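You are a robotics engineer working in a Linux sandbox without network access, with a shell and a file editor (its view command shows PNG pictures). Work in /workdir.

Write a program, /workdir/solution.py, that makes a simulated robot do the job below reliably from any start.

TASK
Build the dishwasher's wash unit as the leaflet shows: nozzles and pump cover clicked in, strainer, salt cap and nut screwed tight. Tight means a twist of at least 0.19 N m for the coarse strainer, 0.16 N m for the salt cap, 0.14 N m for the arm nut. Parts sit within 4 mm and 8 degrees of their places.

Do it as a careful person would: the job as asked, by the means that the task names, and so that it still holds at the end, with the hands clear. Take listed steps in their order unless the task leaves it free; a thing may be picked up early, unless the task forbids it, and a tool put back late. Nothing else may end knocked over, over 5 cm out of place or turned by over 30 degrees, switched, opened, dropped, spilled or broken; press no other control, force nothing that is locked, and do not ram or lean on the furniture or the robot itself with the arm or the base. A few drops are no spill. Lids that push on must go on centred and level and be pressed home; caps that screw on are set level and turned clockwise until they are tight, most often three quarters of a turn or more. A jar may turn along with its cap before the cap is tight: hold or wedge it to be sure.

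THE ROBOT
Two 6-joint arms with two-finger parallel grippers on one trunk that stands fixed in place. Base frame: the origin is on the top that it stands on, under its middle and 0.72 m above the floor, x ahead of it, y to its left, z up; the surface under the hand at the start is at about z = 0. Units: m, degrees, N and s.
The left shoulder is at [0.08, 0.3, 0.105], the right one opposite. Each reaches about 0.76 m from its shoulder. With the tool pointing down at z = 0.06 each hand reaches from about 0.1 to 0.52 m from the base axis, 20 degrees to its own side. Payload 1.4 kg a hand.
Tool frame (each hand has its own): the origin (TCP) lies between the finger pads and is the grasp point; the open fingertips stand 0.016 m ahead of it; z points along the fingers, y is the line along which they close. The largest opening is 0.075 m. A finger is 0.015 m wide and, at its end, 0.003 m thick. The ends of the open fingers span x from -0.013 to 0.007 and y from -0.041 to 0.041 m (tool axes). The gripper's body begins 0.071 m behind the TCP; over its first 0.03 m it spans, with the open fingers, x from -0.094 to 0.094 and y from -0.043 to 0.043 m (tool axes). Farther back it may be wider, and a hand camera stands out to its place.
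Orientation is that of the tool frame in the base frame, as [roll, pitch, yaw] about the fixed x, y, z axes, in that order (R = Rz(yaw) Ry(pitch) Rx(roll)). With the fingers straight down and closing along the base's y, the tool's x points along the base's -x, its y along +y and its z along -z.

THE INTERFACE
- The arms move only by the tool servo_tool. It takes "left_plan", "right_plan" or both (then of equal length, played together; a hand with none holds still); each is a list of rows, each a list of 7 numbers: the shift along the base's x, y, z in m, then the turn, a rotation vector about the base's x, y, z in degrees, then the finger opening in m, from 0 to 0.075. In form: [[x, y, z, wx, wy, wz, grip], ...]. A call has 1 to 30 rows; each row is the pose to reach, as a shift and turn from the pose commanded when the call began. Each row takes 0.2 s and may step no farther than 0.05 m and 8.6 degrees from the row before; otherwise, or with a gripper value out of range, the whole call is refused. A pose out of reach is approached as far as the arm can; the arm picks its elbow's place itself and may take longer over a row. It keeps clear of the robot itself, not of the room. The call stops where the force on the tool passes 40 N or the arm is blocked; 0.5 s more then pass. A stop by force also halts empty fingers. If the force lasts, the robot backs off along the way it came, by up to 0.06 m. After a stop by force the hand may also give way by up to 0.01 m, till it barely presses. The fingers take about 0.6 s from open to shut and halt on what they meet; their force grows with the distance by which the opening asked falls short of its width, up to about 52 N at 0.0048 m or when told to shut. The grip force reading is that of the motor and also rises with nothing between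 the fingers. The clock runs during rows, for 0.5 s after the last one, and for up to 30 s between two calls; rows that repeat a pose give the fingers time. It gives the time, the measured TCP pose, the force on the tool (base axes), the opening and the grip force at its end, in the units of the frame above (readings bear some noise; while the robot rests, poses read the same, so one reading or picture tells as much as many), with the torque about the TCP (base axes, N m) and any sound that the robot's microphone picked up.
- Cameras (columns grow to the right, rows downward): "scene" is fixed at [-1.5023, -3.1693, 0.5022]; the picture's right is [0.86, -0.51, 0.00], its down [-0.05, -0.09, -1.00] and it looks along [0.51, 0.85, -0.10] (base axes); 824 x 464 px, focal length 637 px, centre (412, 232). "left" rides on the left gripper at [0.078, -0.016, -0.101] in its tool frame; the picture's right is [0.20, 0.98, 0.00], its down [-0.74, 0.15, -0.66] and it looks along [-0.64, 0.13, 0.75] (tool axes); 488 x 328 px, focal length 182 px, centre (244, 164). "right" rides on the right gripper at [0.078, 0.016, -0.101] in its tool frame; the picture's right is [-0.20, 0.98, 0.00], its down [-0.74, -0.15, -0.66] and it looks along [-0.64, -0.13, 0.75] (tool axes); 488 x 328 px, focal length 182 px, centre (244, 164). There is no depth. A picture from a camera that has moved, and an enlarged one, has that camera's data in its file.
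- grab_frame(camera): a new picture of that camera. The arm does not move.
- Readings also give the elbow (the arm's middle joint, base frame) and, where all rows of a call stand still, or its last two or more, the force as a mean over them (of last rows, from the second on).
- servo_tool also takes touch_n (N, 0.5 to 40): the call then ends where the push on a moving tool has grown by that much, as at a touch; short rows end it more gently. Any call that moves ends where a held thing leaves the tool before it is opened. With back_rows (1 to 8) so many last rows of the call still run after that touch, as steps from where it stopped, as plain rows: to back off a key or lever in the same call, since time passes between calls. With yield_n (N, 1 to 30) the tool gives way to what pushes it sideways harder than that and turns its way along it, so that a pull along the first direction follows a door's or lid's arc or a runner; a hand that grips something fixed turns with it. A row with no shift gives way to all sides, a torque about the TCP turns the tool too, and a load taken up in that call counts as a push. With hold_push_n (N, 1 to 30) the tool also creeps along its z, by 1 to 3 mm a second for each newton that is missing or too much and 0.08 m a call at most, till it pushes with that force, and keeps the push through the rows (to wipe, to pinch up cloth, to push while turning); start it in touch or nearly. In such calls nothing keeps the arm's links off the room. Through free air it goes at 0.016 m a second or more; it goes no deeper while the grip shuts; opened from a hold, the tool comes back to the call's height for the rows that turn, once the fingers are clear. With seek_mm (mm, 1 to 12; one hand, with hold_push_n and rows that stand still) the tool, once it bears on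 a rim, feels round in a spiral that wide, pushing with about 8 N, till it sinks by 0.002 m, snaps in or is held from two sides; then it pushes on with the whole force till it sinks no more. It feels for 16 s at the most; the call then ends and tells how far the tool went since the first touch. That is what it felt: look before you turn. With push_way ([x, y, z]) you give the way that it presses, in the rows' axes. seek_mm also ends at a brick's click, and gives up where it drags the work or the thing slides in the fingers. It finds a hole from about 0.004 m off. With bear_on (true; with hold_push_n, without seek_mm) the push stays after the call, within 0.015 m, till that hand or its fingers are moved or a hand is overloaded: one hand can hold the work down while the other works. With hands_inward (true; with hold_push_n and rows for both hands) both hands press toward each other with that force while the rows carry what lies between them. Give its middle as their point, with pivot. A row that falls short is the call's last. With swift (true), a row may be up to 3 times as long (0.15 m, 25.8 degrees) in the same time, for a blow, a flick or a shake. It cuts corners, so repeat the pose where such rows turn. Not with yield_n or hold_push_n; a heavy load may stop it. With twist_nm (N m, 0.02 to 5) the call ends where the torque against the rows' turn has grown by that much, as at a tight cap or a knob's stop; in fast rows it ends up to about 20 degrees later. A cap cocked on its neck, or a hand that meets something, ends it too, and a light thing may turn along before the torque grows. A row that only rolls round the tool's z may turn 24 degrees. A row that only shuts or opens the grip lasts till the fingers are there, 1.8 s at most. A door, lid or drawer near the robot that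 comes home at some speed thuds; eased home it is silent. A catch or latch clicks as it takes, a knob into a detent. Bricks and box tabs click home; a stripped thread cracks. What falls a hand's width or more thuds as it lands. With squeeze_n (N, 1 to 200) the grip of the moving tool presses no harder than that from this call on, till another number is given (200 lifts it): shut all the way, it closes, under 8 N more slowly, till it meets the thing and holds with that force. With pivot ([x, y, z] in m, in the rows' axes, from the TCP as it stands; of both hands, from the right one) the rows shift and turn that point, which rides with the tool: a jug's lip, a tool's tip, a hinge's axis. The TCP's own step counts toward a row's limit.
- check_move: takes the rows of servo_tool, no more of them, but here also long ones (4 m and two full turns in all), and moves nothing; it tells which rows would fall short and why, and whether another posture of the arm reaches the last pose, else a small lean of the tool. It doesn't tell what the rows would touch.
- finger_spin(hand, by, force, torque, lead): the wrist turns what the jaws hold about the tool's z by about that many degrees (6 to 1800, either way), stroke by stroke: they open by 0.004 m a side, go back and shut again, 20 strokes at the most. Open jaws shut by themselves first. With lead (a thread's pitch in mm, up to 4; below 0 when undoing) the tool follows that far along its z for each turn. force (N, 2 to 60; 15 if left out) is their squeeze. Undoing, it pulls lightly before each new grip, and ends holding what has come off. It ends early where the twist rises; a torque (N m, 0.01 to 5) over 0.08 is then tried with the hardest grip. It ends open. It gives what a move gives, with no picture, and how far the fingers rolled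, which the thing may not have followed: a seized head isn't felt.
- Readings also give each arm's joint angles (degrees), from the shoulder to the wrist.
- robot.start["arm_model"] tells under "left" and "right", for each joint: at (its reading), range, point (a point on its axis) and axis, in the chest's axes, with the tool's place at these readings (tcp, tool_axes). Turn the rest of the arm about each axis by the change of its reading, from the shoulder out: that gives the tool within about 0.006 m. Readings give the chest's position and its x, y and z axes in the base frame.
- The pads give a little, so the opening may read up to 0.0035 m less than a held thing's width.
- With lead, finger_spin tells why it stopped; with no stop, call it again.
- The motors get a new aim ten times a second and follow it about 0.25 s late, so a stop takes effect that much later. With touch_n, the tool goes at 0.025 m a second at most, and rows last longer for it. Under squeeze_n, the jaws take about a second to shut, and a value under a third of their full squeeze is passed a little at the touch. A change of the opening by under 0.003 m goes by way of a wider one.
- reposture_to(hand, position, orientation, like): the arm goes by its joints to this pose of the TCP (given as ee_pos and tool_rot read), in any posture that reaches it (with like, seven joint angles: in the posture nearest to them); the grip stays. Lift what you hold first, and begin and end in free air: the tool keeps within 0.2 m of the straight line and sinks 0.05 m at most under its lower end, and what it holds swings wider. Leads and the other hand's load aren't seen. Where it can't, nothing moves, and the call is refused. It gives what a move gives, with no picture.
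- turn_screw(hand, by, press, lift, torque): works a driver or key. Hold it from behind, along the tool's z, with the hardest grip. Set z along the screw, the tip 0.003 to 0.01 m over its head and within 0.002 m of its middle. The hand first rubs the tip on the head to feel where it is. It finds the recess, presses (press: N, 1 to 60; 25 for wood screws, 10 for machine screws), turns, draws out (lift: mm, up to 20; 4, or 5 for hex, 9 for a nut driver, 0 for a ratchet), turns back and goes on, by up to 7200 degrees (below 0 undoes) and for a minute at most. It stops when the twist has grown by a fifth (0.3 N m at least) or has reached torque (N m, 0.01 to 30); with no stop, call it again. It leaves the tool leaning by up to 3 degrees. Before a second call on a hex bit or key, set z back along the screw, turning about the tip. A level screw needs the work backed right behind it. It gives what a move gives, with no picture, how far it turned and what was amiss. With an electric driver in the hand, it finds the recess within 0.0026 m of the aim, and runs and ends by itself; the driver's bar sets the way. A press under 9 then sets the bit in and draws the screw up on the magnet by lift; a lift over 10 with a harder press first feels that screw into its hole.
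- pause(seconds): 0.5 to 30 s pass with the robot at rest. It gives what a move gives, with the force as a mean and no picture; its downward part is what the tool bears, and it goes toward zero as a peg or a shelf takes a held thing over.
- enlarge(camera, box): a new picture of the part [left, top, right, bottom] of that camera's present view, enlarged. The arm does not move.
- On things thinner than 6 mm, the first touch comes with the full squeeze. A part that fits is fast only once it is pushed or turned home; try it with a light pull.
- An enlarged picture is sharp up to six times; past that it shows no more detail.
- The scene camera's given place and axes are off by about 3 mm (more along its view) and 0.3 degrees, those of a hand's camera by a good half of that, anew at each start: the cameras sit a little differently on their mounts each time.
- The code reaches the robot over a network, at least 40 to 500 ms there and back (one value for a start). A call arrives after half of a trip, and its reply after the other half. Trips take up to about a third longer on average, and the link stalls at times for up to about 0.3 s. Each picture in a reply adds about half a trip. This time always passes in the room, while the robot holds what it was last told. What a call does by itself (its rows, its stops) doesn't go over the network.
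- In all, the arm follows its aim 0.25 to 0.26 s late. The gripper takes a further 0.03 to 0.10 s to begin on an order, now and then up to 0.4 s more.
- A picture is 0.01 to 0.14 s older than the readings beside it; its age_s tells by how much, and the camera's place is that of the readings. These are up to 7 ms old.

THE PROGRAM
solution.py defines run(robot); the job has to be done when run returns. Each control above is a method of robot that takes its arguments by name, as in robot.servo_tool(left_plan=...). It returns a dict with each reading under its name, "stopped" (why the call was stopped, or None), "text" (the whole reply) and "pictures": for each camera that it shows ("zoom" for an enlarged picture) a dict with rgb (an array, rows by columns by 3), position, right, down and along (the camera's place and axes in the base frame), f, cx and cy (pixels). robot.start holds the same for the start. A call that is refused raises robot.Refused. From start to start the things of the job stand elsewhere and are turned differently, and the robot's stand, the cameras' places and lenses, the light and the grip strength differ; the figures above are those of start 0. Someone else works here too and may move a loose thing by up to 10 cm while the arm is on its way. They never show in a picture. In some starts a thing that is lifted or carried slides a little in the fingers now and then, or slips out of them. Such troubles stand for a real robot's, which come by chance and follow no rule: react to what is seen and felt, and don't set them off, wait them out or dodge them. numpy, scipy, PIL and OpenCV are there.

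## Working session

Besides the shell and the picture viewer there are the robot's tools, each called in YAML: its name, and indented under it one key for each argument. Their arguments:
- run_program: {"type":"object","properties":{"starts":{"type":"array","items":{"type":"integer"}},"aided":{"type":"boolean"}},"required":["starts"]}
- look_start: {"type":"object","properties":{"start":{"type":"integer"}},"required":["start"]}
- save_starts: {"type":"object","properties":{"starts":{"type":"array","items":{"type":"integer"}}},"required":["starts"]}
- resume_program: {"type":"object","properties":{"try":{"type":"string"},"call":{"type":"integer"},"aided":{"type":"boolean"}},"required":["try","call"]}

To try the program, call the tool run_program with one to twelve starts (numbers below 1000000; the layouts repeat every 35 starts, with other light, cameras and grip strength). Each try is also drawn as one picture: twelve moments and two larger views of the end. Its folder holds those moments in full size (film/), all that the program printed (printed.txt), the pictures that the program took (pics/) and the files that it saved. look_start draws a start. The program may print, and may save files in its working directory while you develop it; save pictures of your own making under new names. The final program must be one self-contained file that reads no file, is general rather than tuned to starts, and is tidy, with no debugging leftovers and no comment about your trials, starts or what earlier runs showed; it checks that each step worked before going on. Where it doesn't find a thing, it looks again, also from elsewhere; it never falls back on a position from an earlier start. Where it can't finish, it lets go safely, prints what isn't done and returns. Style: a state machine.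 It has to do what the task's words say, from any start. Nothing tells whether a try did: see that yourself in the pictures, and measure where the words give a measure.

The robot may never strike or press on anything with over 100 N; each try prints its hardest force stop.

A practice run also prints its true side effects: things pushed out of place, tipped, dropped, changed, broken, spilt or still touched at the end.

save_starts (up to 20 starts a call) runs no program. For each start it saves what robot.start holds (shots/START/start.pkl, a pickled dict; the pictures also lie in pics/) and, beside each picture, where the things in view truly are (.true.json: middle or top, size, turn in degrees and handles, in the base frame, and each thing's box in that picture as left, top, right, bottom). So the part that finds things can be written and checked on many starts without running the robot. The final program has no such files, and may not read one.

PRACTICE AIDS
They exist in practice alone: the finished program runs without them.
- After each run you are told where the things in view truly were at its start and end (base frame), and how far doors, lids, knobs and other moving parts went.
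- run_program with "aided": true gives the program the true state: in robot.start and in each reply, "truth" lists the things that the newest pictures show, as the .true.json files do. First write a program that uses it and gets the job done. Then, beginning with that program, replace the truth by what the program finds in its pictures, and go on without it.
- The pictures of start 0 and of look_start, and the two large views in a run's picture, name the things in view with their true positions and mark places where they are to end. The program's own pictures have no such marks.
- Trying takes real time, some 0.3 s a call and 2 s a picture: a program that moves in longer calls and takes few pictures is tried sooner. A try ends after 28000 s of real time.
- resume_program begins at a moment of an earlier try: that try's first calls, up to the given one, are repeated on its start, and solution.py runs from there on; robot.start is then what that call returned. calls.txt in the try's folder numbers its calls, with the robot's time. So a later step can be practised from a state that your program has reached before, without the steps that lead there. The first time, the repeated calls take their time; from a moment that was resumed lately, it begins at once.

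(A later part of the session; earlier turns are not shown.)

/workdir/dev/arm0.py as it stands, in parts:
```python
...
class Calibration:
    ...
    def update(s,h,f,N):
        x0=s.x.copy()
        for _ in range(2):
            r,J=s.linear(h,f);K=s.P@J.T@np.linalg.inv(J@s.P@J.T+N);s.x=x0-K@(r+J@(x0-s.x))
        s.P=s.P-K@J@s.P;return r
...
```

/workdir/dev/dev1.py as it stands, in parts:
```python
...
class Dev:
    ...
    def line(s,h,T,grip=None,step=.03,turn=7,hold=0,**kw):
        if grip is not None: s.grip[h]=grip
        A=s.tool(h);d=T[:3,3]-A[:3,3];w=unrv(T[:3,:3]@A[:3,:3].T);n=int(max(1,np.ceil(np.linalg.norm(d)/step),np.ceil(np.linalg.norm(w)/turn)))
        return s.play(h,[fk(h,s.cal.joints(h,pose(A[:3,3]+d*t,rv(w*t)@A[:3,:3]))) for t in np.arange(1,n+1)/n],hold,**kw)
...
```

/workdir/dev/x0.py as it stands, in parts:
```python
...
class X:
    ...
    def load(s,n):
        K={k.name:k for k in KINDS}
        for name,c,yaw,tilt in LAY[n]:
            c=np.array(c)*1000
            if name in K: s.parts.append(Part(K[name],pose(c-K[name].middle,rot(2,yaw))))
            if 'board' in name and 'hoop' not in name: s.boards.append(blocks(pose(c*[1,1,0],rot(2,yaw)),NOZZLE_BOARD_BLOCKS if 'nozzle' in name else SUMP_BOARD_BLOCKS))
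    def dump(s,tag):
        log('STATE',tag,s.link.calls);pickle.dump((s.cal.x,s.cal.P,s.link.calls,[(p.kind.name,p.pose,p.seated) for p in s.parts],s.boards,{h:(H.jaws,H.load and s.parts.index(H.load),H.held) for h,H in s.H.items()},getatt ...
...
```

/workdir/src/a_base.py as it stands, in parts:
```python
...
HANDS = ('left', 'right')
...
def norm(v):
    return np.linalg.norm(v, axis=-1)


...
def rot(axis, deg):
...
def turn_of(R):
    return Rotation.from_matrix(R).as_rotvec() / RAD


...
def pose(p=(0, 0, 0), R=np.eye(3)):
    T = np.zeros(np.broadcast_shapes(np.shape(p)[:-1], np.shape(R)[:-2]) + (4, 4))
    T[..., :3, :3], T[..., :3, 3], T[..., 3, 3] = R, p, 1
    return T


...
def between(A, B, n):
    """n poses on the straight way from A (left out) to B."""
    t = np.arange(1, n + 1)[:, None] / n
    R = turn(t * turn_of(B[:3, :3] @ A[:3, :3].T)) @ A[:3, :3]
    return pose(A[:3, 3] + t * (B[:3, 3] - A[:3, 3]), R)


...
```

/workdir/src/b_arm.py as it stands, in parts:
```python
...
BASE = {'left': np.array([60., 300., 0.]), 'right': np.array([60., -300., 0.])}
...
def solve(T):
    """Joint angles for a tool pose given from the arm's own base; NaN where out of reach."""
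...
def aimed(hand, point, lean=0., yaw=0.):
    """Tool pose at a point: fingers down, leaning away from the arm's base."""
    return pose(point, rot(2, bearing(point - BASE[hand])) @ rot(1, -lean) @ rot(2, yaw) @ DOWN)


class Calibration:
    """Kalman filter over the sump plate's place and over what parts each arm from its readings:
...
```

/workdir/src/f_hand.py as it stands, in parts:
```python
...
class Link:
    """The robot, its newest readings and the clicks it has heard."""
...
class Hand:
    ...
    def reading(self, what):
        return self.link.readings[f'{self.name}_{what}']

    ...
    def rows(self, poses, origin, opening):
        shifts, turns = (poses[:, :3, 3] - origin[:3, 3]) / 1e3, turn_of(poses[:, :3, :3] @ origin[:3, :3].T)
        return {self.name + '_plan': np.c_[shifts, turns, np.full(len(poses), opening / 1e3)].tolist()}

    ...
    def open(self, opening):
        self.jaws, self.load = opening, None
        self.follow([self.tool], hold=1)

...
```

```bash
cd /workdir; cat dev/mx.sh dev/hook.py dev/xp.py dev/ed.py dev/lg dev/rp.py dev/v.py dev/sim.py; ls runs | tail -12; nproc; free -g
```

```text
#!/bin/bash
# dev build; optional args: stop after so many parts, extra experiment file
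cd /workdir; (cat src/[a-z]_*.py dev/hook.py dev/laytxt.py dev/s1.py $2; echo "STOP_AFTER=${1:-99}") > solution.py; python -c "exec(open('solution.py').read())"
import pickle,time as _time,sys as _sys,os as _os,glob as _glob,traceback as _tb
np.set_printoptions(precision=2,suppress=True,linewidth=220)
_L=[None];_F=[None];_EV=[]
def log(*a):
    l=_L[0]
    if _F[0] is None: _F[0]=open('log.txt','w',buffering=1)
    t=' '.join(['%d|%.0f'%(l.calls,l.readings['time_s']) if l else '',*[str(np.round(x,1)) if isinstance(x,np.ndarray) else '%.2f'%x if isinstance(x,(float,np.floating)) else str(x) for x in a]])
    _F[0].write(t+'\n')
    if a[0] in('TROUBLE','BACK OFF','plate moved'): _EV.append(t[:130])
def watch(link,name,args,r):
    _L[0]=link;link.calls+=1
    for t in r.get('truth') or []: link.truth.setdefault(t['name'],[]);link.truth[t['name']]=[u for u in link.truth[t['name']] if u['call']==link.calls or ('nozzle' in t['name'] and 'board' not in t['name'] and np.linalg.norm(np.subtract(u['centre'],t['centre']))>.01)]+[dict(t,call=link.calls)]
    ex=[l for l in r['text'].split('\n') if 'of its own' not in l and not l.startswith(('left_','right_','chest','time_s','left joints allow','right joints allow','taken','head','stops so far','stopped in'))]
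    if (ex or r['stopped']) and name!='check_move': log(' #',name,r['stopped'] or '',' / '.join(ex)[:300])
def truth(job,part):
    c=job.bench.link.truth.get(part.kind.name)
    if not c: return ''
    t=min(c,key=lambda t:norm(np.array(t['centre'])*1000-part.middle)+100*(t['call']<job.bench.link.calls))
    return 'TRUE %s y%d t%d%s'%((np.array(t['centre'])*1000).round(),t['yaw'],t['tilt'],'' if t['call']==job.bench.link.calls else ' old')
def pack(p):
    d={k:v for k,v in p.__dict__.items() if k not in('smooth','directions','calibration','rgb','free','screens') and not k.startswith('_')}
    d['drawn']=[u.astype(np.float32) for u in d.get('drawn',[])[-3:]]
    d['png']=cv2.imencode('.jpg',p.rgb,[cv2.IMWRITE_JPEG_QUALITY,97,cv2.IMWRITE_JPEG_SAMPLING_FACTOR,cv2.IMWRITE_JPEG_SAMPLING_FACTOR_444])[1];d['free']=np.packbits(p.free);d['shape']=p.free.shape;return d
def keep(link,p):
    p.call=link.calls;link.pictures.append(p)
    for i,q in enumerate(link.pictures[:-4]):
        if not isinstance(q,dict) and _sys.getrefcount(q)<=5: link.pictures[i]=pack(q)
def save(link): pickle.dump([p if isinstance(p,dict) else pack(p) for p in link.pictures],open('pics.pkl','wb'))
_KN={k.name:k for k in LEAFLET}
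def snapshot(j):
    b=j.bench;t=j.task;ix=lambda p:b.loose.index(p) if p in b.loose else None
    return dict(x=b.calibration.x.copy(),P=b.calibration.P.copy(),calls=b.link.calls,clicks=b.link.clicks,time=b.link.readings['time_s'],loose=[(p.kind.name,p.pose.copy(),p.trust,p.eye) for p in b.loose],built=[(k.name,h) for k,h in b.built],
      bench={k:getattr(b,k) for k in('arm_yaw','boards','backdrop','patch')},hands=[dict(jaws=H.jaws,held=H.held,wood=H.wood,strain=H.strain,setbacks=list(H.setbacks),load=ix(H.load)) for H in b.hands],hand=b.hands.index(j.hand),
      task=t and (t.cost,ix(t.part),b.hands.index(t.hand),t.grip,t.hole,t.rest),job={k:(v.copy() if isinstance(v,np.ndarray) else v) for k,v in j.__dict__.items() if k not in('bench','planner','hand','task','trouble','pictures')})
def restore(j,d):
    b=j.bench;b.calibration.x,b.calibration.P,b.link.calls,b.link.clicks=d['x'],d['P'],d['calls'],d['clicks'];b.__dict__.update(d['bench']);j.__dict__.update(d['job'])
    b.loose=[Part(_KN[n],*r) for n,*r in d['loose']];b.built=[(_KN[n],h) for n,h in d['built']];j.hand=b.hands[d['hand']]
    for H,h in zip(b.hands,d['hands']): H.__dict__.update(h);H.load=None if h['load'] is None else b.loose[h['load']]
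    t=d['task'];j.task=t and Plan(t[0],None if t[1] is None else b.loose[t[1]],b.hands[t[2]],*t[3:])
_S=[];_J=[None]
def entered(j,state):
    _J[0]=j;_L[0]=j.bench.link;log('==',state.name);_S.append((state.name,snapshot(j)))
    if state.name in('NEXT','RECOVER'): pickle.dump(_S,open('states.pkl','wb'))
    if state.name=='NEXT' and not j.bench.built and len(_S)<6 and j.bench.link.calls<200: report(j.bench)
    if state.name=='NEXT' and len(j.bench.built)>=STOP_AFTER: raise SystemExit
def resumed(j,state):
    _J[0]=j;_L[0]=j.bench.link
    if j.bench.link.readings['time_s']<1: return state
    run,call,name=(open('/workdir/resume.txt').read().split()+[None])[:3]
    S=[s for s in pickle.load(open(_glob.glob('/workdir/runs/%s*/states.pkl'%run)[0],'rb')) if s[1]['calls']==int(call) and name in(None,s[0])]
    restore(j,S[0][1]);return State[S[0][0]]
_run=run
def run(robot):
    try: _run(robot)
    except SystemExit: pass
    except Exception: print(_tb.format_exc()[-900:]);log(_tb.format_exc())
    finally:
        j=_J[0];save(j.bench.link);pickle.dump(_S,open('states.pkl','wb'))
        print('built',len(j.bench.built),'calls',j.bench.link.calls,'cpu %.0f'%_time.process_time());print('\n'.join(_EV[:8]))
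_T0=_time.time()
def peek(j,tag):
    h=j.hand;p=h.snap(place(h.carried,UP*7),42);T=j.bench.link.truth
    n=min(T.get(j.kind.name),key=lambda t:norm(np.array(t['centre'])*1000-place(h.carried,UP*11)));a=T['wash arm'][-1]
    log('PEEK',tag,(h.carried-j.seat)[:2,3],j.foot,'F',h.reading('wrist_force').__repr__(),'noz',(np.array(n['centre'])*1000).round(),n['tilt'],'arm',(np.array(a['centre'])*1000).round(),a['yaw'],a['tilt'],a['foot_top_z'],'rt %.0f'%(_time.time()-_T0))
def press(self):
    hand, kind, push = self.hand, self.kind, self.hand.push
    peek(self,'low')
    for k in range(16):
        if self.bench.link.clicks > self.clicks or hand.push - push > 13 or self.foot < kind.home - 26: break
        hand.follow([self.holding_at(self.foot - 4)], hold=2)
        if k%2: peek(self,'press')
    peek(self,'end')
    hand.relax(self.holding_at(kind.home));peek(self,'eased')
    if self.bench.link.clicks > self.clicks: return State.RELEASE
    if self.probes>=1: raise SystemExit
    return self.back_off()
Job.press=press
_lower=Job.lower
def lower(self,*a):
    peek(self,'near');return _lower(self,*a)
Job.lower=lower
def sub(f,a,b):
    f='/workdir/src/'+f;s=open(f).read();assert s.count(a)>=1,(f,a);open(f,'w').write(s.replace(a,b,1))
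def cut(f,a,b,new):
    "replace from marker a up to (not including) marker b"
    f='/workdir/src/'+f;s=open(f).read();i=s.index(a);j=s.index(b,i+1) if b else len(s);open(f,'w').write(s[:i]+new+s[j:])
#!/bin/bash
# lg RUN from to [exclude-regex]
awk -F'|' -v a=$2 -v b=$3 '$1+0>=a && $1+0<=b' /workdir/runs/$1*/log.txt | grep -v -E "${4:-inspect|settle|==|^[0-9|]* sight }" | cut -c1-${W:-170}
# offline replay of the looking in one state: j=job_at(run,state_snapshot); hand.snap returns the stored pictures
exec(open('/workdir/dev/off.py').read())
_h=open('/workdir/dev/hook.py').read();_KN=KN
exec(_h[_h.index('def snapshot'):_h.index('_S=[]')])
def truth(*a): return ''
def keep(*a): pass
_ST={}
def states(run):
    if run not in _ST: _ST[run]=pickle.load(open(sorted(glob.glob(f'/workdir/runs/{run}*'))[0]+'/states.pkl','rb'))
    return _ST[run]
class _R: start={};Refused=KeyError
def pictures(run):
    if run not in _C: _C[run]=pickle.load(open(sorted(glob.glob(f'/workdir/runs/{run}*'))[0]+'/pics.pkl','rb'))
    return _C[run]
def job_at(run,s):
    import copy
    j=Job(_R);restore(j,copy.deepcopy(s));j.bench.link.readings={};Q=[d for d in pictures(run) if d['call']>s['calls']];j.taken=[]
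    def put(H,q):
        T=pose(BASE[H.name])@chain(q)[2];r=j.bench.link.readings;r[H.name+'_ee_pos']=T[:3,3]/1e3;r[H.name+'_tool_rot']=Rotation.from_matrix(T[:3,:3]).as_euler('xyz',degrees=True)
        r[H.name+'_opening']=((H.load.kind.width-1.5) if H.load else H.jaws)/1e3
    for H in j.bench.hands:
        put(H,next((d['q'] for d in Q if d['hand']==H.name),np.array([0,10,80,70,0,0.])))
        def snap(point=None,size=None,H=H):
            p=revive(Q.pop(0));p.calibration=j.bench.calibration;put(H,p.q);p.free[:]=True;p.relocate();p.drawn=[]
            p.cover([place(p.tool,x) for x in hand_pieces(H.opening)],1+2.5*p.f/FOCAL);j.taken.append(p);return p
        H.snap=snap
    return j
# usage: v.py RUN out cols idx [scale]  (idx over pictures; prefix c for call numbers range a:b)
import sys,glob,pickle,cv2,numpy as np;sys.path.insert(0,'/workdir/dev')
from mos import mosaic
P=pickle.load(open(glob.glob(f'/workdir/runs/{sys.argv[1]}*')[0]+'/pics.pkl','rb'));a=sys.argv[4]
if a[0]=='c': C=set(eval('list(np.r_[%s])'%a[1:]));idx=[i for i,p in enumerate(P) if p['call'] in C]
else: idx=eval('list(np.r_[%s])'%a.replace('N',str(len(P))))
ims=[]
for i in idx:
    im=cv2.imdecode(P[i]['png'],1)
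    if 'raw' not in sys.argv:
      for U,col in zip(P[i].get('drawn',[])[::-1][:3],((0,255,0),(255,0,255),(0,255,255))):
        for u in U: cv2.circle(im,(int(u[0]*16),int(u[1]*16)),10,col,-1,cv2.LINE_AA,4)
    ims.append(im)
print(len(P),len(ims));mosaic(ims,int(sys.argv[3]),'/workdir/pics/'+sys.argv[2]+'.png',scale=float(sys.argv[5]) if len(sys.argv)>5 else 1,labels=['%d c%d'%(i,P[i]['call']) for i in idx])
exec(open('/workdir/dev/off.py').read());import time
cv2.setNumThreads(1)
class Fake: start={}
def bench_of(n):
    b=Bench(Fake);tr={t[0]:t for t in LAY[n]};P=lambda t:pose([t[1][0]*1e3,t[1][1]*1e3,0],rot(2,t[2]))
    b.calibration.put_plate(P(tr['sump plate']),(1,1,1));A=P(tr['wash arm'])
    NB=P(tr['nozzle board']) if 'nozzle board' in tr else P(tr['bearing ring'])@pose([45,-20,0])
    B=[blocks(A,ARM_REST_BLOCKS),blocks(NB,NOZZLE_BOARD_BLOCKS)]+([blocks(P(tr['sump board']),SUMP_BOARD_BLOCKS)] if 'sump board' in tr else [])
    b.boards=np.vstack(B);L=tr.get('wash unit leaflet');b.backdrop=blocks(P(L)@pose(R=rot(2,90))@pose([-96,0,0]) if L else pose(A[:3,3]+[70,0,0]),LEAFLET_BLOCKS)
    for name,c,yaw,tilt in LAY[n]:
        if name in KN:
            k=KN[name];c=np.array(c)*1e3;a=yaw-90
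            if 2<tilt<40:
                d=rot(2,HEADINGS)@[20,0,0];f=np.array([b.floor(c+x) for x in d]);a=bearing(-(d*f[:,None]).sum(0))
            T=pose(c,rot(2,a)@rot(1,tilt) if k is not WASH_ARM else rot(2,yaw))@pose(-k.middle);p=Part(k,T,1,c+UP*300)
            if k is not WASH_ARM and not 2<tilt<80: b.ground(p)
            b.loose.append(p)
    b.widen_patch();return b
def lean(g): return angle(g[:3,2],-UP)*np.sign(g[0,2])
def play(n,verbose=False):
    b=bench_of(n);pl=Planner(b);o=[];t0=time.time()
    for k in LEAFLET:
        if not any(p.kind is k for p in b.loose): continue
        s=k.name.split()[1][:4] if k not in HOLES else k.name[:2];txt=''
        for it in range(6):
            p=pl.plan(k)
            if k in HOLES and 'turn' not in txt and p.cost>4:
                y=pl.better_yaw(p)
                if y is not None:
                    txt+=' turn%+d'%(y-b.arm_yaw)
                    for _ in range(4):
                        c,h,poses=pl.turning(y);b.arm_yaw+=sum(wrap(np.diff(bearing(poses[:,:3,1]))));txt+='(%s%.0f)'%(h.name[0],c)
                        if abs(y-b.arm_yaw)<2: break
                    continue
            txt+=' %s%+.0f:%.0f'%(p.hand.name[0].upper(),lean(p.grip),p.cost)
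            if p.rest is None: break
            p.part.pose=p.rest
            if p.rest[2,2]<.5: p.part.pose=pose(p.part.middle*[1,1,0]+UP*(k.radius+b.floor(p.part.middle)),rot(2,bearing(p.rest[:3,2]))@rot(1,90))@pose(-k.middle)
        if k is WASH_ARM: b.arm_yaw=HEADINGS[pl.seating(p.hand,p.part,b.seat(k),p.grip[None])[0].argmin()];txt+=' y%d'%wrap(b.arm_yaw,180)
        if k.torque:
            p.part.pose=pose(UP*k.pitch*k.turns)@b.seat(k);c,h,g,f,l=pl.screwing(p.part)
            if c>5.5: txt+=' s%s%+.0f/%.0f:%.0f'%(h.name[0],lean(g),f-l,c)
        b.loose.remove(p.part);b.built.append((k,p.hole))
        if verbose or it or p.cost>7 or ' s' in txt: o.append(s+txt)
    if abs(wrap(b.arm_yaw,180))>3:
        Y=pl.free_yaws();y=Y[(abs(wrap(Y,180))+abs(Y-b.arm_yaw)/100).argmin()];c,h,poses=pl.turning(y);o.append('align%+d>%d(%s%.0f)'%(y-b.arm_yaw,wrap(y,180),h.name[0],c))
    print('%2d %3.0fs'%(n,time.time()-t0),' | '.join(o),flush=True)
if __name__=='__main__':
    for n in eval(sys.argv[1]): play(n,len(sys.argv)>2)
032_start16
032_start2
033_start1
033_start14
033_start32
034_start11
034_start5
035_start11
035_start13
035_start30
035_start5
036_start11
2
               total        used        free      shared  buff/cache   available
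Mem:               3           0           3           0           0           3
Swap:              0           0           0
```

```bash
cd /workdir; W=150 dev/lg 035_start5 0 215 'inspect|^[0-9|]* sight ' | head -150
```

```text
0|0 == FIND_PLATE
0|0 travel left cost 113.1 top 254
1|2 travel right cost 84.8 top 253
4|8 plate left (30, 170, 175) 0.86 [ 279.9 -114.4  -24. ] 90.21
4|8 == CALIBRATE
21|40 == SURVEY
45|78 arm 0.93 [ 512.8 -118.6   11.3] 91.77
45|78 leaflet [161.8 -15.2  -2.9]
70|122 board 0.69 [384.6 187.9  -0.2] -89.66
70|122 board 0.75 [ 388.5 -433.9   -2.1] -89.71
70|122 == NEXT
70|122 L5 pics 39 cpu 42 spray nozzle [ 0. -3.  1.] t7/0 q0.70
70|122 == PLAN
70|122 plan mesh sleeve left cost 0.9 lean 35 hole 0 rest None at [501.8 333.5  20.2]
70|122 == APPROACH
74|136 recheck 0.65 [-0.5 -0.5  1.2] tilt 0 TRUE [492. 331.  20.] y-111 t0
74|136 == GRIP
76|138   settle [-1.1 -0.4 -0.6]
77|139   settle [ 0.6  0.7 -0.1]
78|140 close [ 0.2 -0.3  0.8] F 0.20
79|142 shut 54.30 38.60
81|143 held 0.68 0.69 [ 0.4 -0.4 -0.5 -0.1  0.1 -0. ]
81|143 == CARRY
82|143 carry cost 0.9 heading 225.00 7.50
83|148 == LINE_UP
84|149   settle [ 0.5 -0.3  0.6]
86|149 plate 0.72 [-1.6  0.3 -0.4  0.2 -0.1 -0.1]
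86|149 seat 0.75 [-0.2 -1.  -0.4] yaw 0.0
87|149 held 0.78 0.78 [ 0.2 -0.1  0.1  0.  -0.  -0. ]
87|149 == INSERT
89|152   settle [ 0.9 -1.1  4.6]
90|154   settle [ 0.6 -0.6  1.2]
91|154   settle [ 0.5  0.8 -3.8]
91|154 near [0.4 1.2] 31.67 F -2.20
92|156 lower 27 [-0.9  0.8] 23.79 F -1.70 
93|157 lower 20.40 [ 0.3 -0.9] 22.67 F -1.00 
94|158 == RELEASE
96|161 == CHECK
98|161 plate 0.87 [-0.9  0.7 -0.3  0.3 -0.1 -0.1]
98|161 seat 0.87 [-0.5 -0.8 -0.4] yaw 0.0
99|161 check mesh sleeve 0.84 [ 0.1 -0.1  0.4] tilt 0.1 TRUE [ 331. -213.   42.] y155 t0
99|161 == NEXT
99|161 == PLAN
99|161 plan pump impeller left cost 1.9 lean -25 hole 0 rest None at [394.1 258.7  21.6]
99|161 == APPROACH
102|168 recheck 0.58 [-0.4  3.9  1.8] tilt 1 TRUE [385. 258.  22.] y-98 t0
102|168 == GRIP
104|170   settle [0.7 0.3 0.1]
105|171 close [ 0.7 -0.7  0.5] F 0.90
106|173 shut 11.90 41.90
108|174 held 0.68 0.78 [-0.9 -0.3 -0.2  0.1 -0.2  0. ]
108|174 == CARRY
109|174 carry cost 2.1 heading 82.50 0.00
110|180 == LINE_UP
111|181   settle [ 1.5  0.4 -0. ]
113|181 plate 0.88 [ 1.4 -2.6  0.5 -0.2 -0.1  0.3]
113|181 seat 0.88 [ 0.9  0.4 -0.1] yaw 0.0
114|181 held 0.80 0.52 [ 0.6  0.3 -0.1  0.1 -0.1  0. ]
114|181 == INSERT
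116|184   settle [-0.4  0.2  2.2]
117|185   settle [ 0.4  0.1 -1. ]
117|185 near [ 0.3 -0. ] 38.49 F 0.30
118|186 lower 31 [ 0.4 -0.7] 31.34 F -0.40 
119|188 lower 20.40 [ 1.5 -1. ] 22.86 F 1.60 
120|189 == RELEASE
122|192 == CHECK
124|192 plate 0.89 [ 0.2 -0.3 -0.1 -0.1 -0.1  0.1]
124|192 seat 0.89 [ 0.3 -0.  -0.2] yaw 0.0
125|192 check pump impeller 0.61 [ 0.5  0.1 -0.1] tilt 1.3 TRUE [ 243. -203.   36.] y180 t0
125|192 == NEXT
125|192 == PLAN
125|192 plan check valve left cost 0.3 lean 20 hole 0 rest None at [259.  312.8  14.8]
125|192 == APPROACH
126|192 not allowed 12 left hand would fall short: row 9 (row 9: joint 6 at its end (1 is at the shoulder); short by 0.028 m and 217.0 degrees; anothe
129|204 recheck 0.52 [2.  1.3 1.8] tilt 0 TRUE [252. 311.  15.] y26 t0
129|204 == GRIP
131|207   settle [-1.1 -0.4 -1.2]
132|208   settle [-0.1  0.3 -0.3]
134|210   settle [ 0.5 -0.   0.7]
134|210 close [ 0.5 -0.   0.7] F -0.10
135|211 shut 11.00 37.00
137|212 held 0.57 0.54 [ 0.3 -0.  -0.1 -0.9 -2.5 -0. ]
137|212 == CARRY
138|212 carry cost 0.3 heading 210.00 97.50
139|218 == LINE_UP
140|219   settle [ 0.2 -0.2  1. ]
142|219 plate 0.92 [-0.8 -1.3 -0.1 -0.1 -0.1  0.1]
142|219 seat 0.92 [ 0.8 -0.5 -0.1] yaw 0.0
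143|219 held 0.56 0.60 [ 0.2  0.  -0.5  0.5 -0.7  0. ]
143|219 == INSERT
145|222   settle [ 0.7 -0.5  1.6]
146|223   settle [-0.5  0.3 -1.6]
147|224   settle [-0.2  0.5 -1.1]
147|224 near [-0.3  0.6] 36.53 F -0.10
148|225 lower 29.10 [ 1.2 -1.6] 32.65 F 1.00 
149|230 lower 29.10 [ 0.1 -0.9] 25.08 F 0.60 wiggled
150|231 lower 21.80 [ 0.7 -0.7] 24.19 F -0.80 
151|232 == RELEASE
153|235 == CHECK
155|235 plate 0.93 [-0.4 -0.9 -0.  -0.1 -0.   0.1]
155|235 seat 0.93 [ 0.6 -0.3 -0.1] yaw 0.0
156|235 check check valve 0.66 [-0.5  0.8  0.2] tilt 1.9 TRUE [246. -53.  39.] y-66 t0
156|235 == NEXT
156|235 == PLAN
156|235 plan salt cap left cost 1.1 lean 30 hole 0 rest None at [561.  164.5  10.6]
156|235 == APPROACH
159|241 recheck 0.65 [ 2.1 -0.7 -0. ] tilt 0 TRUE [553. 160.  11.] y-115 t0
159|241 == GRIP
161|243   settle [-0.4 -0.7 -1.4]
163|245   settle [-0.8 -0.7 -1.1]
163|245 close [-0.8 -0.7 -1.1] F 0.30
164|246 shut 51.00 37.70
166|248 held 0.81 0.81 [ 0.6  0.1  0.1 -0.  -0.2  0. ]
166|248 == CARRY
167|248 carry cost 0.8 heading 300.00 157.50
168|252 arrived off [-0.1 -1.   7.1]
168|252 == LINE_UP
169|253   settle [ 0.4 -0.8 -1. ]
171|253 plate 0.81 [ 0.4 -1.1  0.2  0.1  0.   0.1]
171|253 seat 0.81 [0.8 0.3 0.1] yaw 0.0
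172|253 held 0.80 0.80 [-0.8  0.2 -1.3  0.2  0.2  0. ]
172|253 == INSERT
173|255 near [0.2 0.4] 37.62 F -0.10
174|256 lower 29.60 [ 0.1 -0.8] 28.69 F 2.00 
174|256 == ENGAGE
175|262 stroke 157.44 False T -0.06 F -0.36 TRUE [334. -48.  38.] y116 t0
177|264 pull -0.06 F -6.00
178|266 == RELEASE
180|268 == SCREW
180|268 screwing right 2.64 491.25 326.25 lean 0
185|279 plate 0.85 [ 2.7  2.5  0.9  0.  -0.1  0.1]
185|279 seat 0.85 [-0.8  0.9  0.6] yaw 0.0
186|279 on thread 0.68 4.15
188|282   settle [ 0.4 -0.1 -1.7]
190|284   settle [ 0.8 -1.  -0.8]
190|284 close [ 0.8 -1.  -0.8] F 0.80
192|292 stroke 164.30 False T 0.05 F 0.87 TRUE [335. -48.  36.] y-49 t0
196|300 close [ 0.2  0.2 -0.3] F -0.50
198|307 stroke 164.61 False T 0.02 F 1.46 TRUE [335. -48.  35.] y147 t0
202|315 close [ 0.5  0.2 -0.7] F 0.30
204|322 stroke 163.71 False T 0.02 F 0.15 TRUE [335. -48.  34.] y-17 t0
208|331 close [-0.5  0.2  1.3] F 0.10
210|335  # servo_tool stopped in row 10 (right hand): the torque grew by the amount asked; the commanded pose is now the measured one 
211|336 twist 0.16
212|338 twist 0.25
213|339 twist 0.26
214|340 twist 0.52
215|341 eased -0.12
215|341 stroke 70.71 True T -0.12 F 1.40 TRUE [335. -48.  33.] y-87 t0
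```

```bash
cd /workdir; sed -n 150,185p runs/035_start5/calls.txt | cut -c1-200; tail -3 runs/035_start5/calls.txt | cut -c1-200; ls runs/035_start5
```

```text
150 231.2 s servo_tool
151 232.2 s servo_tool
152 233.5 s servo_tool
153 234.8 s servo_tool
154 235.0 s grab_frame
155 235.2 s enlarge
156 235.8 s enlarge
157 237.2 s check_move
158 240.6 s servo_tool
159 240.8 s enlarge
160 241.9 s servo_tool
161 242.8 s servo_tool
162 244.1 s servo_tool
163 245.0 s servo_tool
164 246.4 s servo_tool
165 247.7 s servo_tool
166 247.9 s enlarge
167 248.4 s check_move
168 251.8 s servo_tool
169 252.7 s servo_tool
170 252.9 s grab_frame
171 253.3 s enlarge
172 253.8 s enlarge
173 254.9 s servo_tool
174 256.4 s servo_tool
175 261.7 s servo_tool
176 262.8 s servo_tool
177 264.5 s servo_tool
178 265.6 s servo_tool
179 266.9 s servo_tool
180 268.1 s servo_tool
181 273.6 s servo_tool
182 273.8 s check_move
183 279.3 s servo_tool
184 279.5 s grab_frame
185 279.8 s enlarge
1132 1584.3 s servo_tool
1133 1585.7 s servo_tool
1134 1590.2 s servo_tool
calls.txt
film
film.png
log.txt
pics
pics.pkl
printed.txt
solution.py
states.pkl
```

```bash
cd /workdir; export OMP_NUM_THREADS=1
cat > dev/fr.py <<'EOF'
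def run(robot):
    link=Link(robot);cal=Calibration();rng=np.random.default_rng(1);out=[]
    Hs=[Hand(n,link,cal) for n in HANDS]
    cmd={H.name:H.read_pose for H in Hs}
    def go(targets,hold,step,tag):
        n=max(int(np.ceil(max(norm(T[:3,3]-cmd[k][:3,3])/step,norm(turn_of(T[:3,:3]@cmd[k][:3,:3].T))/8,1))) for k,T in targets.items())
        a={}
        for H in Hs:
            P=between(cmd[H.name],targets[H.name],n);P=np.array(list(P)+[P[-1]]*hold);a.update(H.rows(P,cmd[H.name],75));cmd[H.name]=targets[H.name]
        r=robot.servo_tool(**a);link.readings=r
        out.append((tag,n,hold,r['time_s'],r['stopped'],{H.name:(solve(pose(-BASE[H.name])@cmd[H.name]),H.q,cmd[H.name],H.read_pose,H.reading('wrist_force')) for H in Hs}))
    for pl,(r,lean,yaw) in enumerate([(300,10,0),(420,35,40),(200,5,-60)]):
        C={H.name:aimed(H.name,BASE[H.name]+rot(2,(-20 if H.name=='left' else 20))@[r,0,170],lean,yaw) for H in Hs}
        go(C,1,46,'far')
        for k in range(26):
            size=[1,1.5,3,1,10,1,2,20][k%8];d=rng.normal(size=3)*size*.6
            tg={n:pose(d-.3*(size>5)*(cmd[n]-C[n])[:3,3])@cmd[n] for n in cmd}
            go(tg,0,46,'small')
            if k%4==0: go(dict(cmd),0,46,'rest')
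    pickle.dump(out,open('fr.pkl','wb'))
EOF
dev/mx.sh 99 dev/fr.py
```

```text
(no output)
```

run_program:
  starts: [2,7]
  aided: true

```text
start 2: the program ran to its end; ended at 84 s after 102 calls; force stops 0; side effects: none; picture: runs/037_start2/film.png
truly, at the start (base frame, m): sump plate middle [0.235, 0.007, 0.062], turned -156.0 degrees; mesh sleeve middle [0.461, 0.459, 0.02], turned -70.0 degrees; arm pillar middle [0.333, 0.333, 0.039], turned 95.0 degrees; bearing ring middle [0.467, -0.317, 0.02], turned -88.0 degrees; wash arm middle [0.495, -0.02, 0.019], turned -87.0 degrees; thrust washer middle [0.47, -0.407, 0.018], turned -88.0 degrees; pump cover middle [0.497, 0.271, 0.025], turned 76.0 degrees; coarse strainer middle [0.426, 0.37, 0.038], turned -13.0 degrees; salt cap middle [0.312, 0.494, 0.011], turned -32.0 degrees; arm nut middle [0.584, -0.372, 0.016], turned -180.0 degrees; spray nozzle middle [0.409, -0.466, 0.011], turned 63.0 degrees; drive nozzle middle [0.309, -0.278, 0.011], turned -68.0 degrees; spray nozzle middle [0.292, -0.468, 0.011], turned -91.0 degrees; drive nozzle middle [0.484, -0.259, 0.011], turned -131.0 degrees; sump board middle [0.38, 0.285, 0.012], turned -90.0 degrees; nozzle board middle [0.448, -0.363, 0.01], turned -88.0 degrees
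truly, at the end (base frame, m): sump plate middle [0.235, 0.007, 0.062], turned -156.0 degrees; mesh sleeve middle [0.461, 0.459, 0.02], turned -70.0 degrees; arm pillar middle [0.333, 0.333, 0.039], turned 95.0 degrees; wash arm middle [0.495, -0.02, 0.019], turned -87.0 degrees; thrust washer middle [0.47, -0.407, 0.018], turned -88.0 degrees; pump cover middle [0.497, 0.271, 0.025], turned 76.0 degrees; coarse strainer middle [0.426, 0.37, 0.038], turned -13.0 degrees; salt cap middle [0.312, 0.494, 0.011], turned -32.0 degrees; spray nozzle middle [0.541, -0.435, 0.019], turned -41.0 degrees; spray nozzle middle [0.409, -0.466, 0.011], turned 63.0 degrees; spray nozzle middle [0.199, -0.305, 0.011], turned -27.0 degrees; drive nozzle middle [0.309, -0.278, 0.011], turned -68.0 degrees; spray nozzle middle [0.23, -0.46, 0.011], turned -78.0 degrees; spray nozzle middle [0.289, -0.204, 0.011], turned 156.0 degrees; drive nozzle middle [0.484, -0.259, 0.011], turned -131.0 degrees; sump board middle [0.38, 0.285, 0.012], turned -90.0 degrees

start 7: the program ran to its end; ended at 96 s after 102 calls; force stops 0; side effects: none; picture: runs/037_start7/film.png
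truly, at the start (base frame, m): sump plate middle [0.268, 0.069, 0.062], turned -25.0 degrees; check valve middle [0.443, 0.283, 0.023], turned -16.0 degrees; pump impeller middle [0.525, 0.276, 0.014], turned 166.0 degrees; mesh sleeve middle [0.373, 0.383, 0.028], turned 12.0 degrees; arm pillar middle [0.564, 0.412, 0.031], turned 92.0 degrees; bearing ring middle [0.43, -0.253, 0.02], turned -89.0 degrees; wash arm middle [0.499, -0.004, 0.019], turned -90.0 degrees; thrust washer middle [0.432, -0.343, 0.018], turned -89.0 degrees; pump cover middle [0.293, 0.372, 0.025], turned -81.0 degrees; coarse strainer middle [0.387, 0.522, 0.03], turned -111.0 degrees; salt cap middle [0.514, 0.349, 0.017], turned 174.0 degrees; arm nut middle [0.263, -0.458, 0.011], turned -50.0 degrees; spray nozzle middle [0.462, -0.302, 0.019], turned -93.0 degrees; spray nozzle middle [0.54, -0.314, 0.011], turned 123.0 degrees; spray nozzle middle [0.516, -0.354, 0.019], turned -52.0 degrees; drive nozzle middle [0.427, -0.383, 0.019], turned 97.0 degrees
truly, at the end (base frame, m): sump plate middle [0.268, 0.069, 0.062], turned -25.0 degrees; check valve middle [0.443, 0.283, 0.023], turned -16.0 degrees; pump impeller middle [0.525, 0.276, 0.014], turned 166.0 degrees; mesh sleeve middle [0.373, 0.383, 0.028], turned 12.0 degrees; bearing ring middle [0.43, -0.253, 0.02], turned -89.0 degrees; wash arm middle [0.499, -0.004, 0.019], turned -90.0 degrees; thrust washer middle [0.432, -0.343, 0.018], turned -89.0 degrees; pump cover middle [0.293, 0.372, 0.025], turned -81.0 degrees; coarse strainer middle [0.387, 0.522, 0.03], turned -111.0 degrees; salt cap middle [0.514, 0.349, 0.017], turned 174.0 degrees; arm nut middle [0.263, -0.458, 0.011], turned -50.0 degrees; spray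 nozzle middle [0.272, -0.253, 0.011], turned 138.0 degrees; drive nozzle middle [0.543, -0.231, 0.011], turned -146.0 degrees; spray nozzle middle [0.332, -0.164, 0.011], turned 55.0 degrees; spray nozzle middle [0.242, -0.346, 0.011], turned 4.0 degrees; drive nozzle middle [0.427, -0.383, 0.019], turned 97.0 degrees
```

```bash
cd /workdir; export OMP_NUM_THREADS=1
cat > dev/fr2.py <<'EOF'
import pickle,numpy as np,sys
import matplotlib;matplotlib.use('Agg');import matplotlib.pyplot as plt
fig,ax=plt.subplots(6,4,figsize=(20,13))
for c,(run,h) in enumerate([(r,h) for r in('037_start2','037_start7') for h in('left','right')]):
    O=pickle.load(open(f'runs/{run}/fr.pkl','rb'));C=np.array([o[5][h][0] for o in O]);M=np.array([o[5][h][1] for o in O])
    for j in range(6):
        a=ax[j,c];d=np.r_[0,np.diff(M[:,j])];e=(C-M)[:,j];far=np.array([o[0]=='far' for o in O]);rest=np.array([o[0]=='rest' for o in O]);g=np.cumsum(far)
        for k,col in zip((1,2,3),'rgb'):
            m=(g==k)&~rest;a.plot(np.cbrt(d[m]).clip(-2,2),e[m],col+'.');m=(g==k)&rest;a.plot(np.cbrt(d[m]),e[m],col+'x')
        a.set_title(f'{run} {h} j{j+1}',fontsize=8);a.grid()
plt.tight_layout();plt.savefig('pics/fr.png',dpi=75)
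EOF
python dev/fr2.py
```

```text
Traceback (most recent call last):
  File "/workdir/dev/fr2.py", line 2, in <module>
    import matplotlib;matplotlib.use('Agg');import matplotlib.pyplot as plt
    ^^^^^^^^^^^^^^^^^
ModuleNotFoundError: No module named 'matplotlib'
```

```bash
cd /workdir; export OMP_NUM_THREADS=1
cat > dev/fr2.py <<'EOF'
import pickle,numpy as np,cv2
W,H=400,190;im=np.full((6*H,4*W,3),255,np.uint8)
for c,(run,h) in enumerate([(r,h) for r in('037_start2','037_start7') for h in('left','right')]):
    O=pickle.load(open(f'runs/{run}/fr.pkl','rb'));C=np.array([o[5][h][0] for o in O]);M=np.array([o[5][h][1] for o in O])
    for j in range(6):
        d=np.r_[0,np.diff(M[:,j])];e=(C-M)[:,j];far=np.array([o[0]=='far' for o in O]);rest=np.array([o[0]=='rest' for o in O]);g=np.cumsum(far)
        x0,y0=c*W+W//2,j*H+H//2
        for y in(-1,0,1): cv2.line(im,(c*W+5,int(y0-y*50)),(c*W+W-5,int(y0-y*50)),(200,200,200) if y else (90,90,90))
        cv2.line(im,(x0,j*H+5),(x0,j*H+H-5),(90,90,90));cv2.putText(im,f'{h} j{j+1}',(c*W+5,j*H+15),0,.45,(0,0,0))
        for i in range(len(d)): cv2.circle(im,(int(x0+95*np.cbrt(d[i]).clip(-2,2)),int(y0-50*e[i].clip(-1.8,1.8))),3,[(0,0,255),(0,160,0),(255,0,0)][g[i]-1],1 if rest[i] else -1)
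cv2.imwrite('pics/fr.png',im)
EOF
python dev/fr2.py
```

```text
(no output)
```

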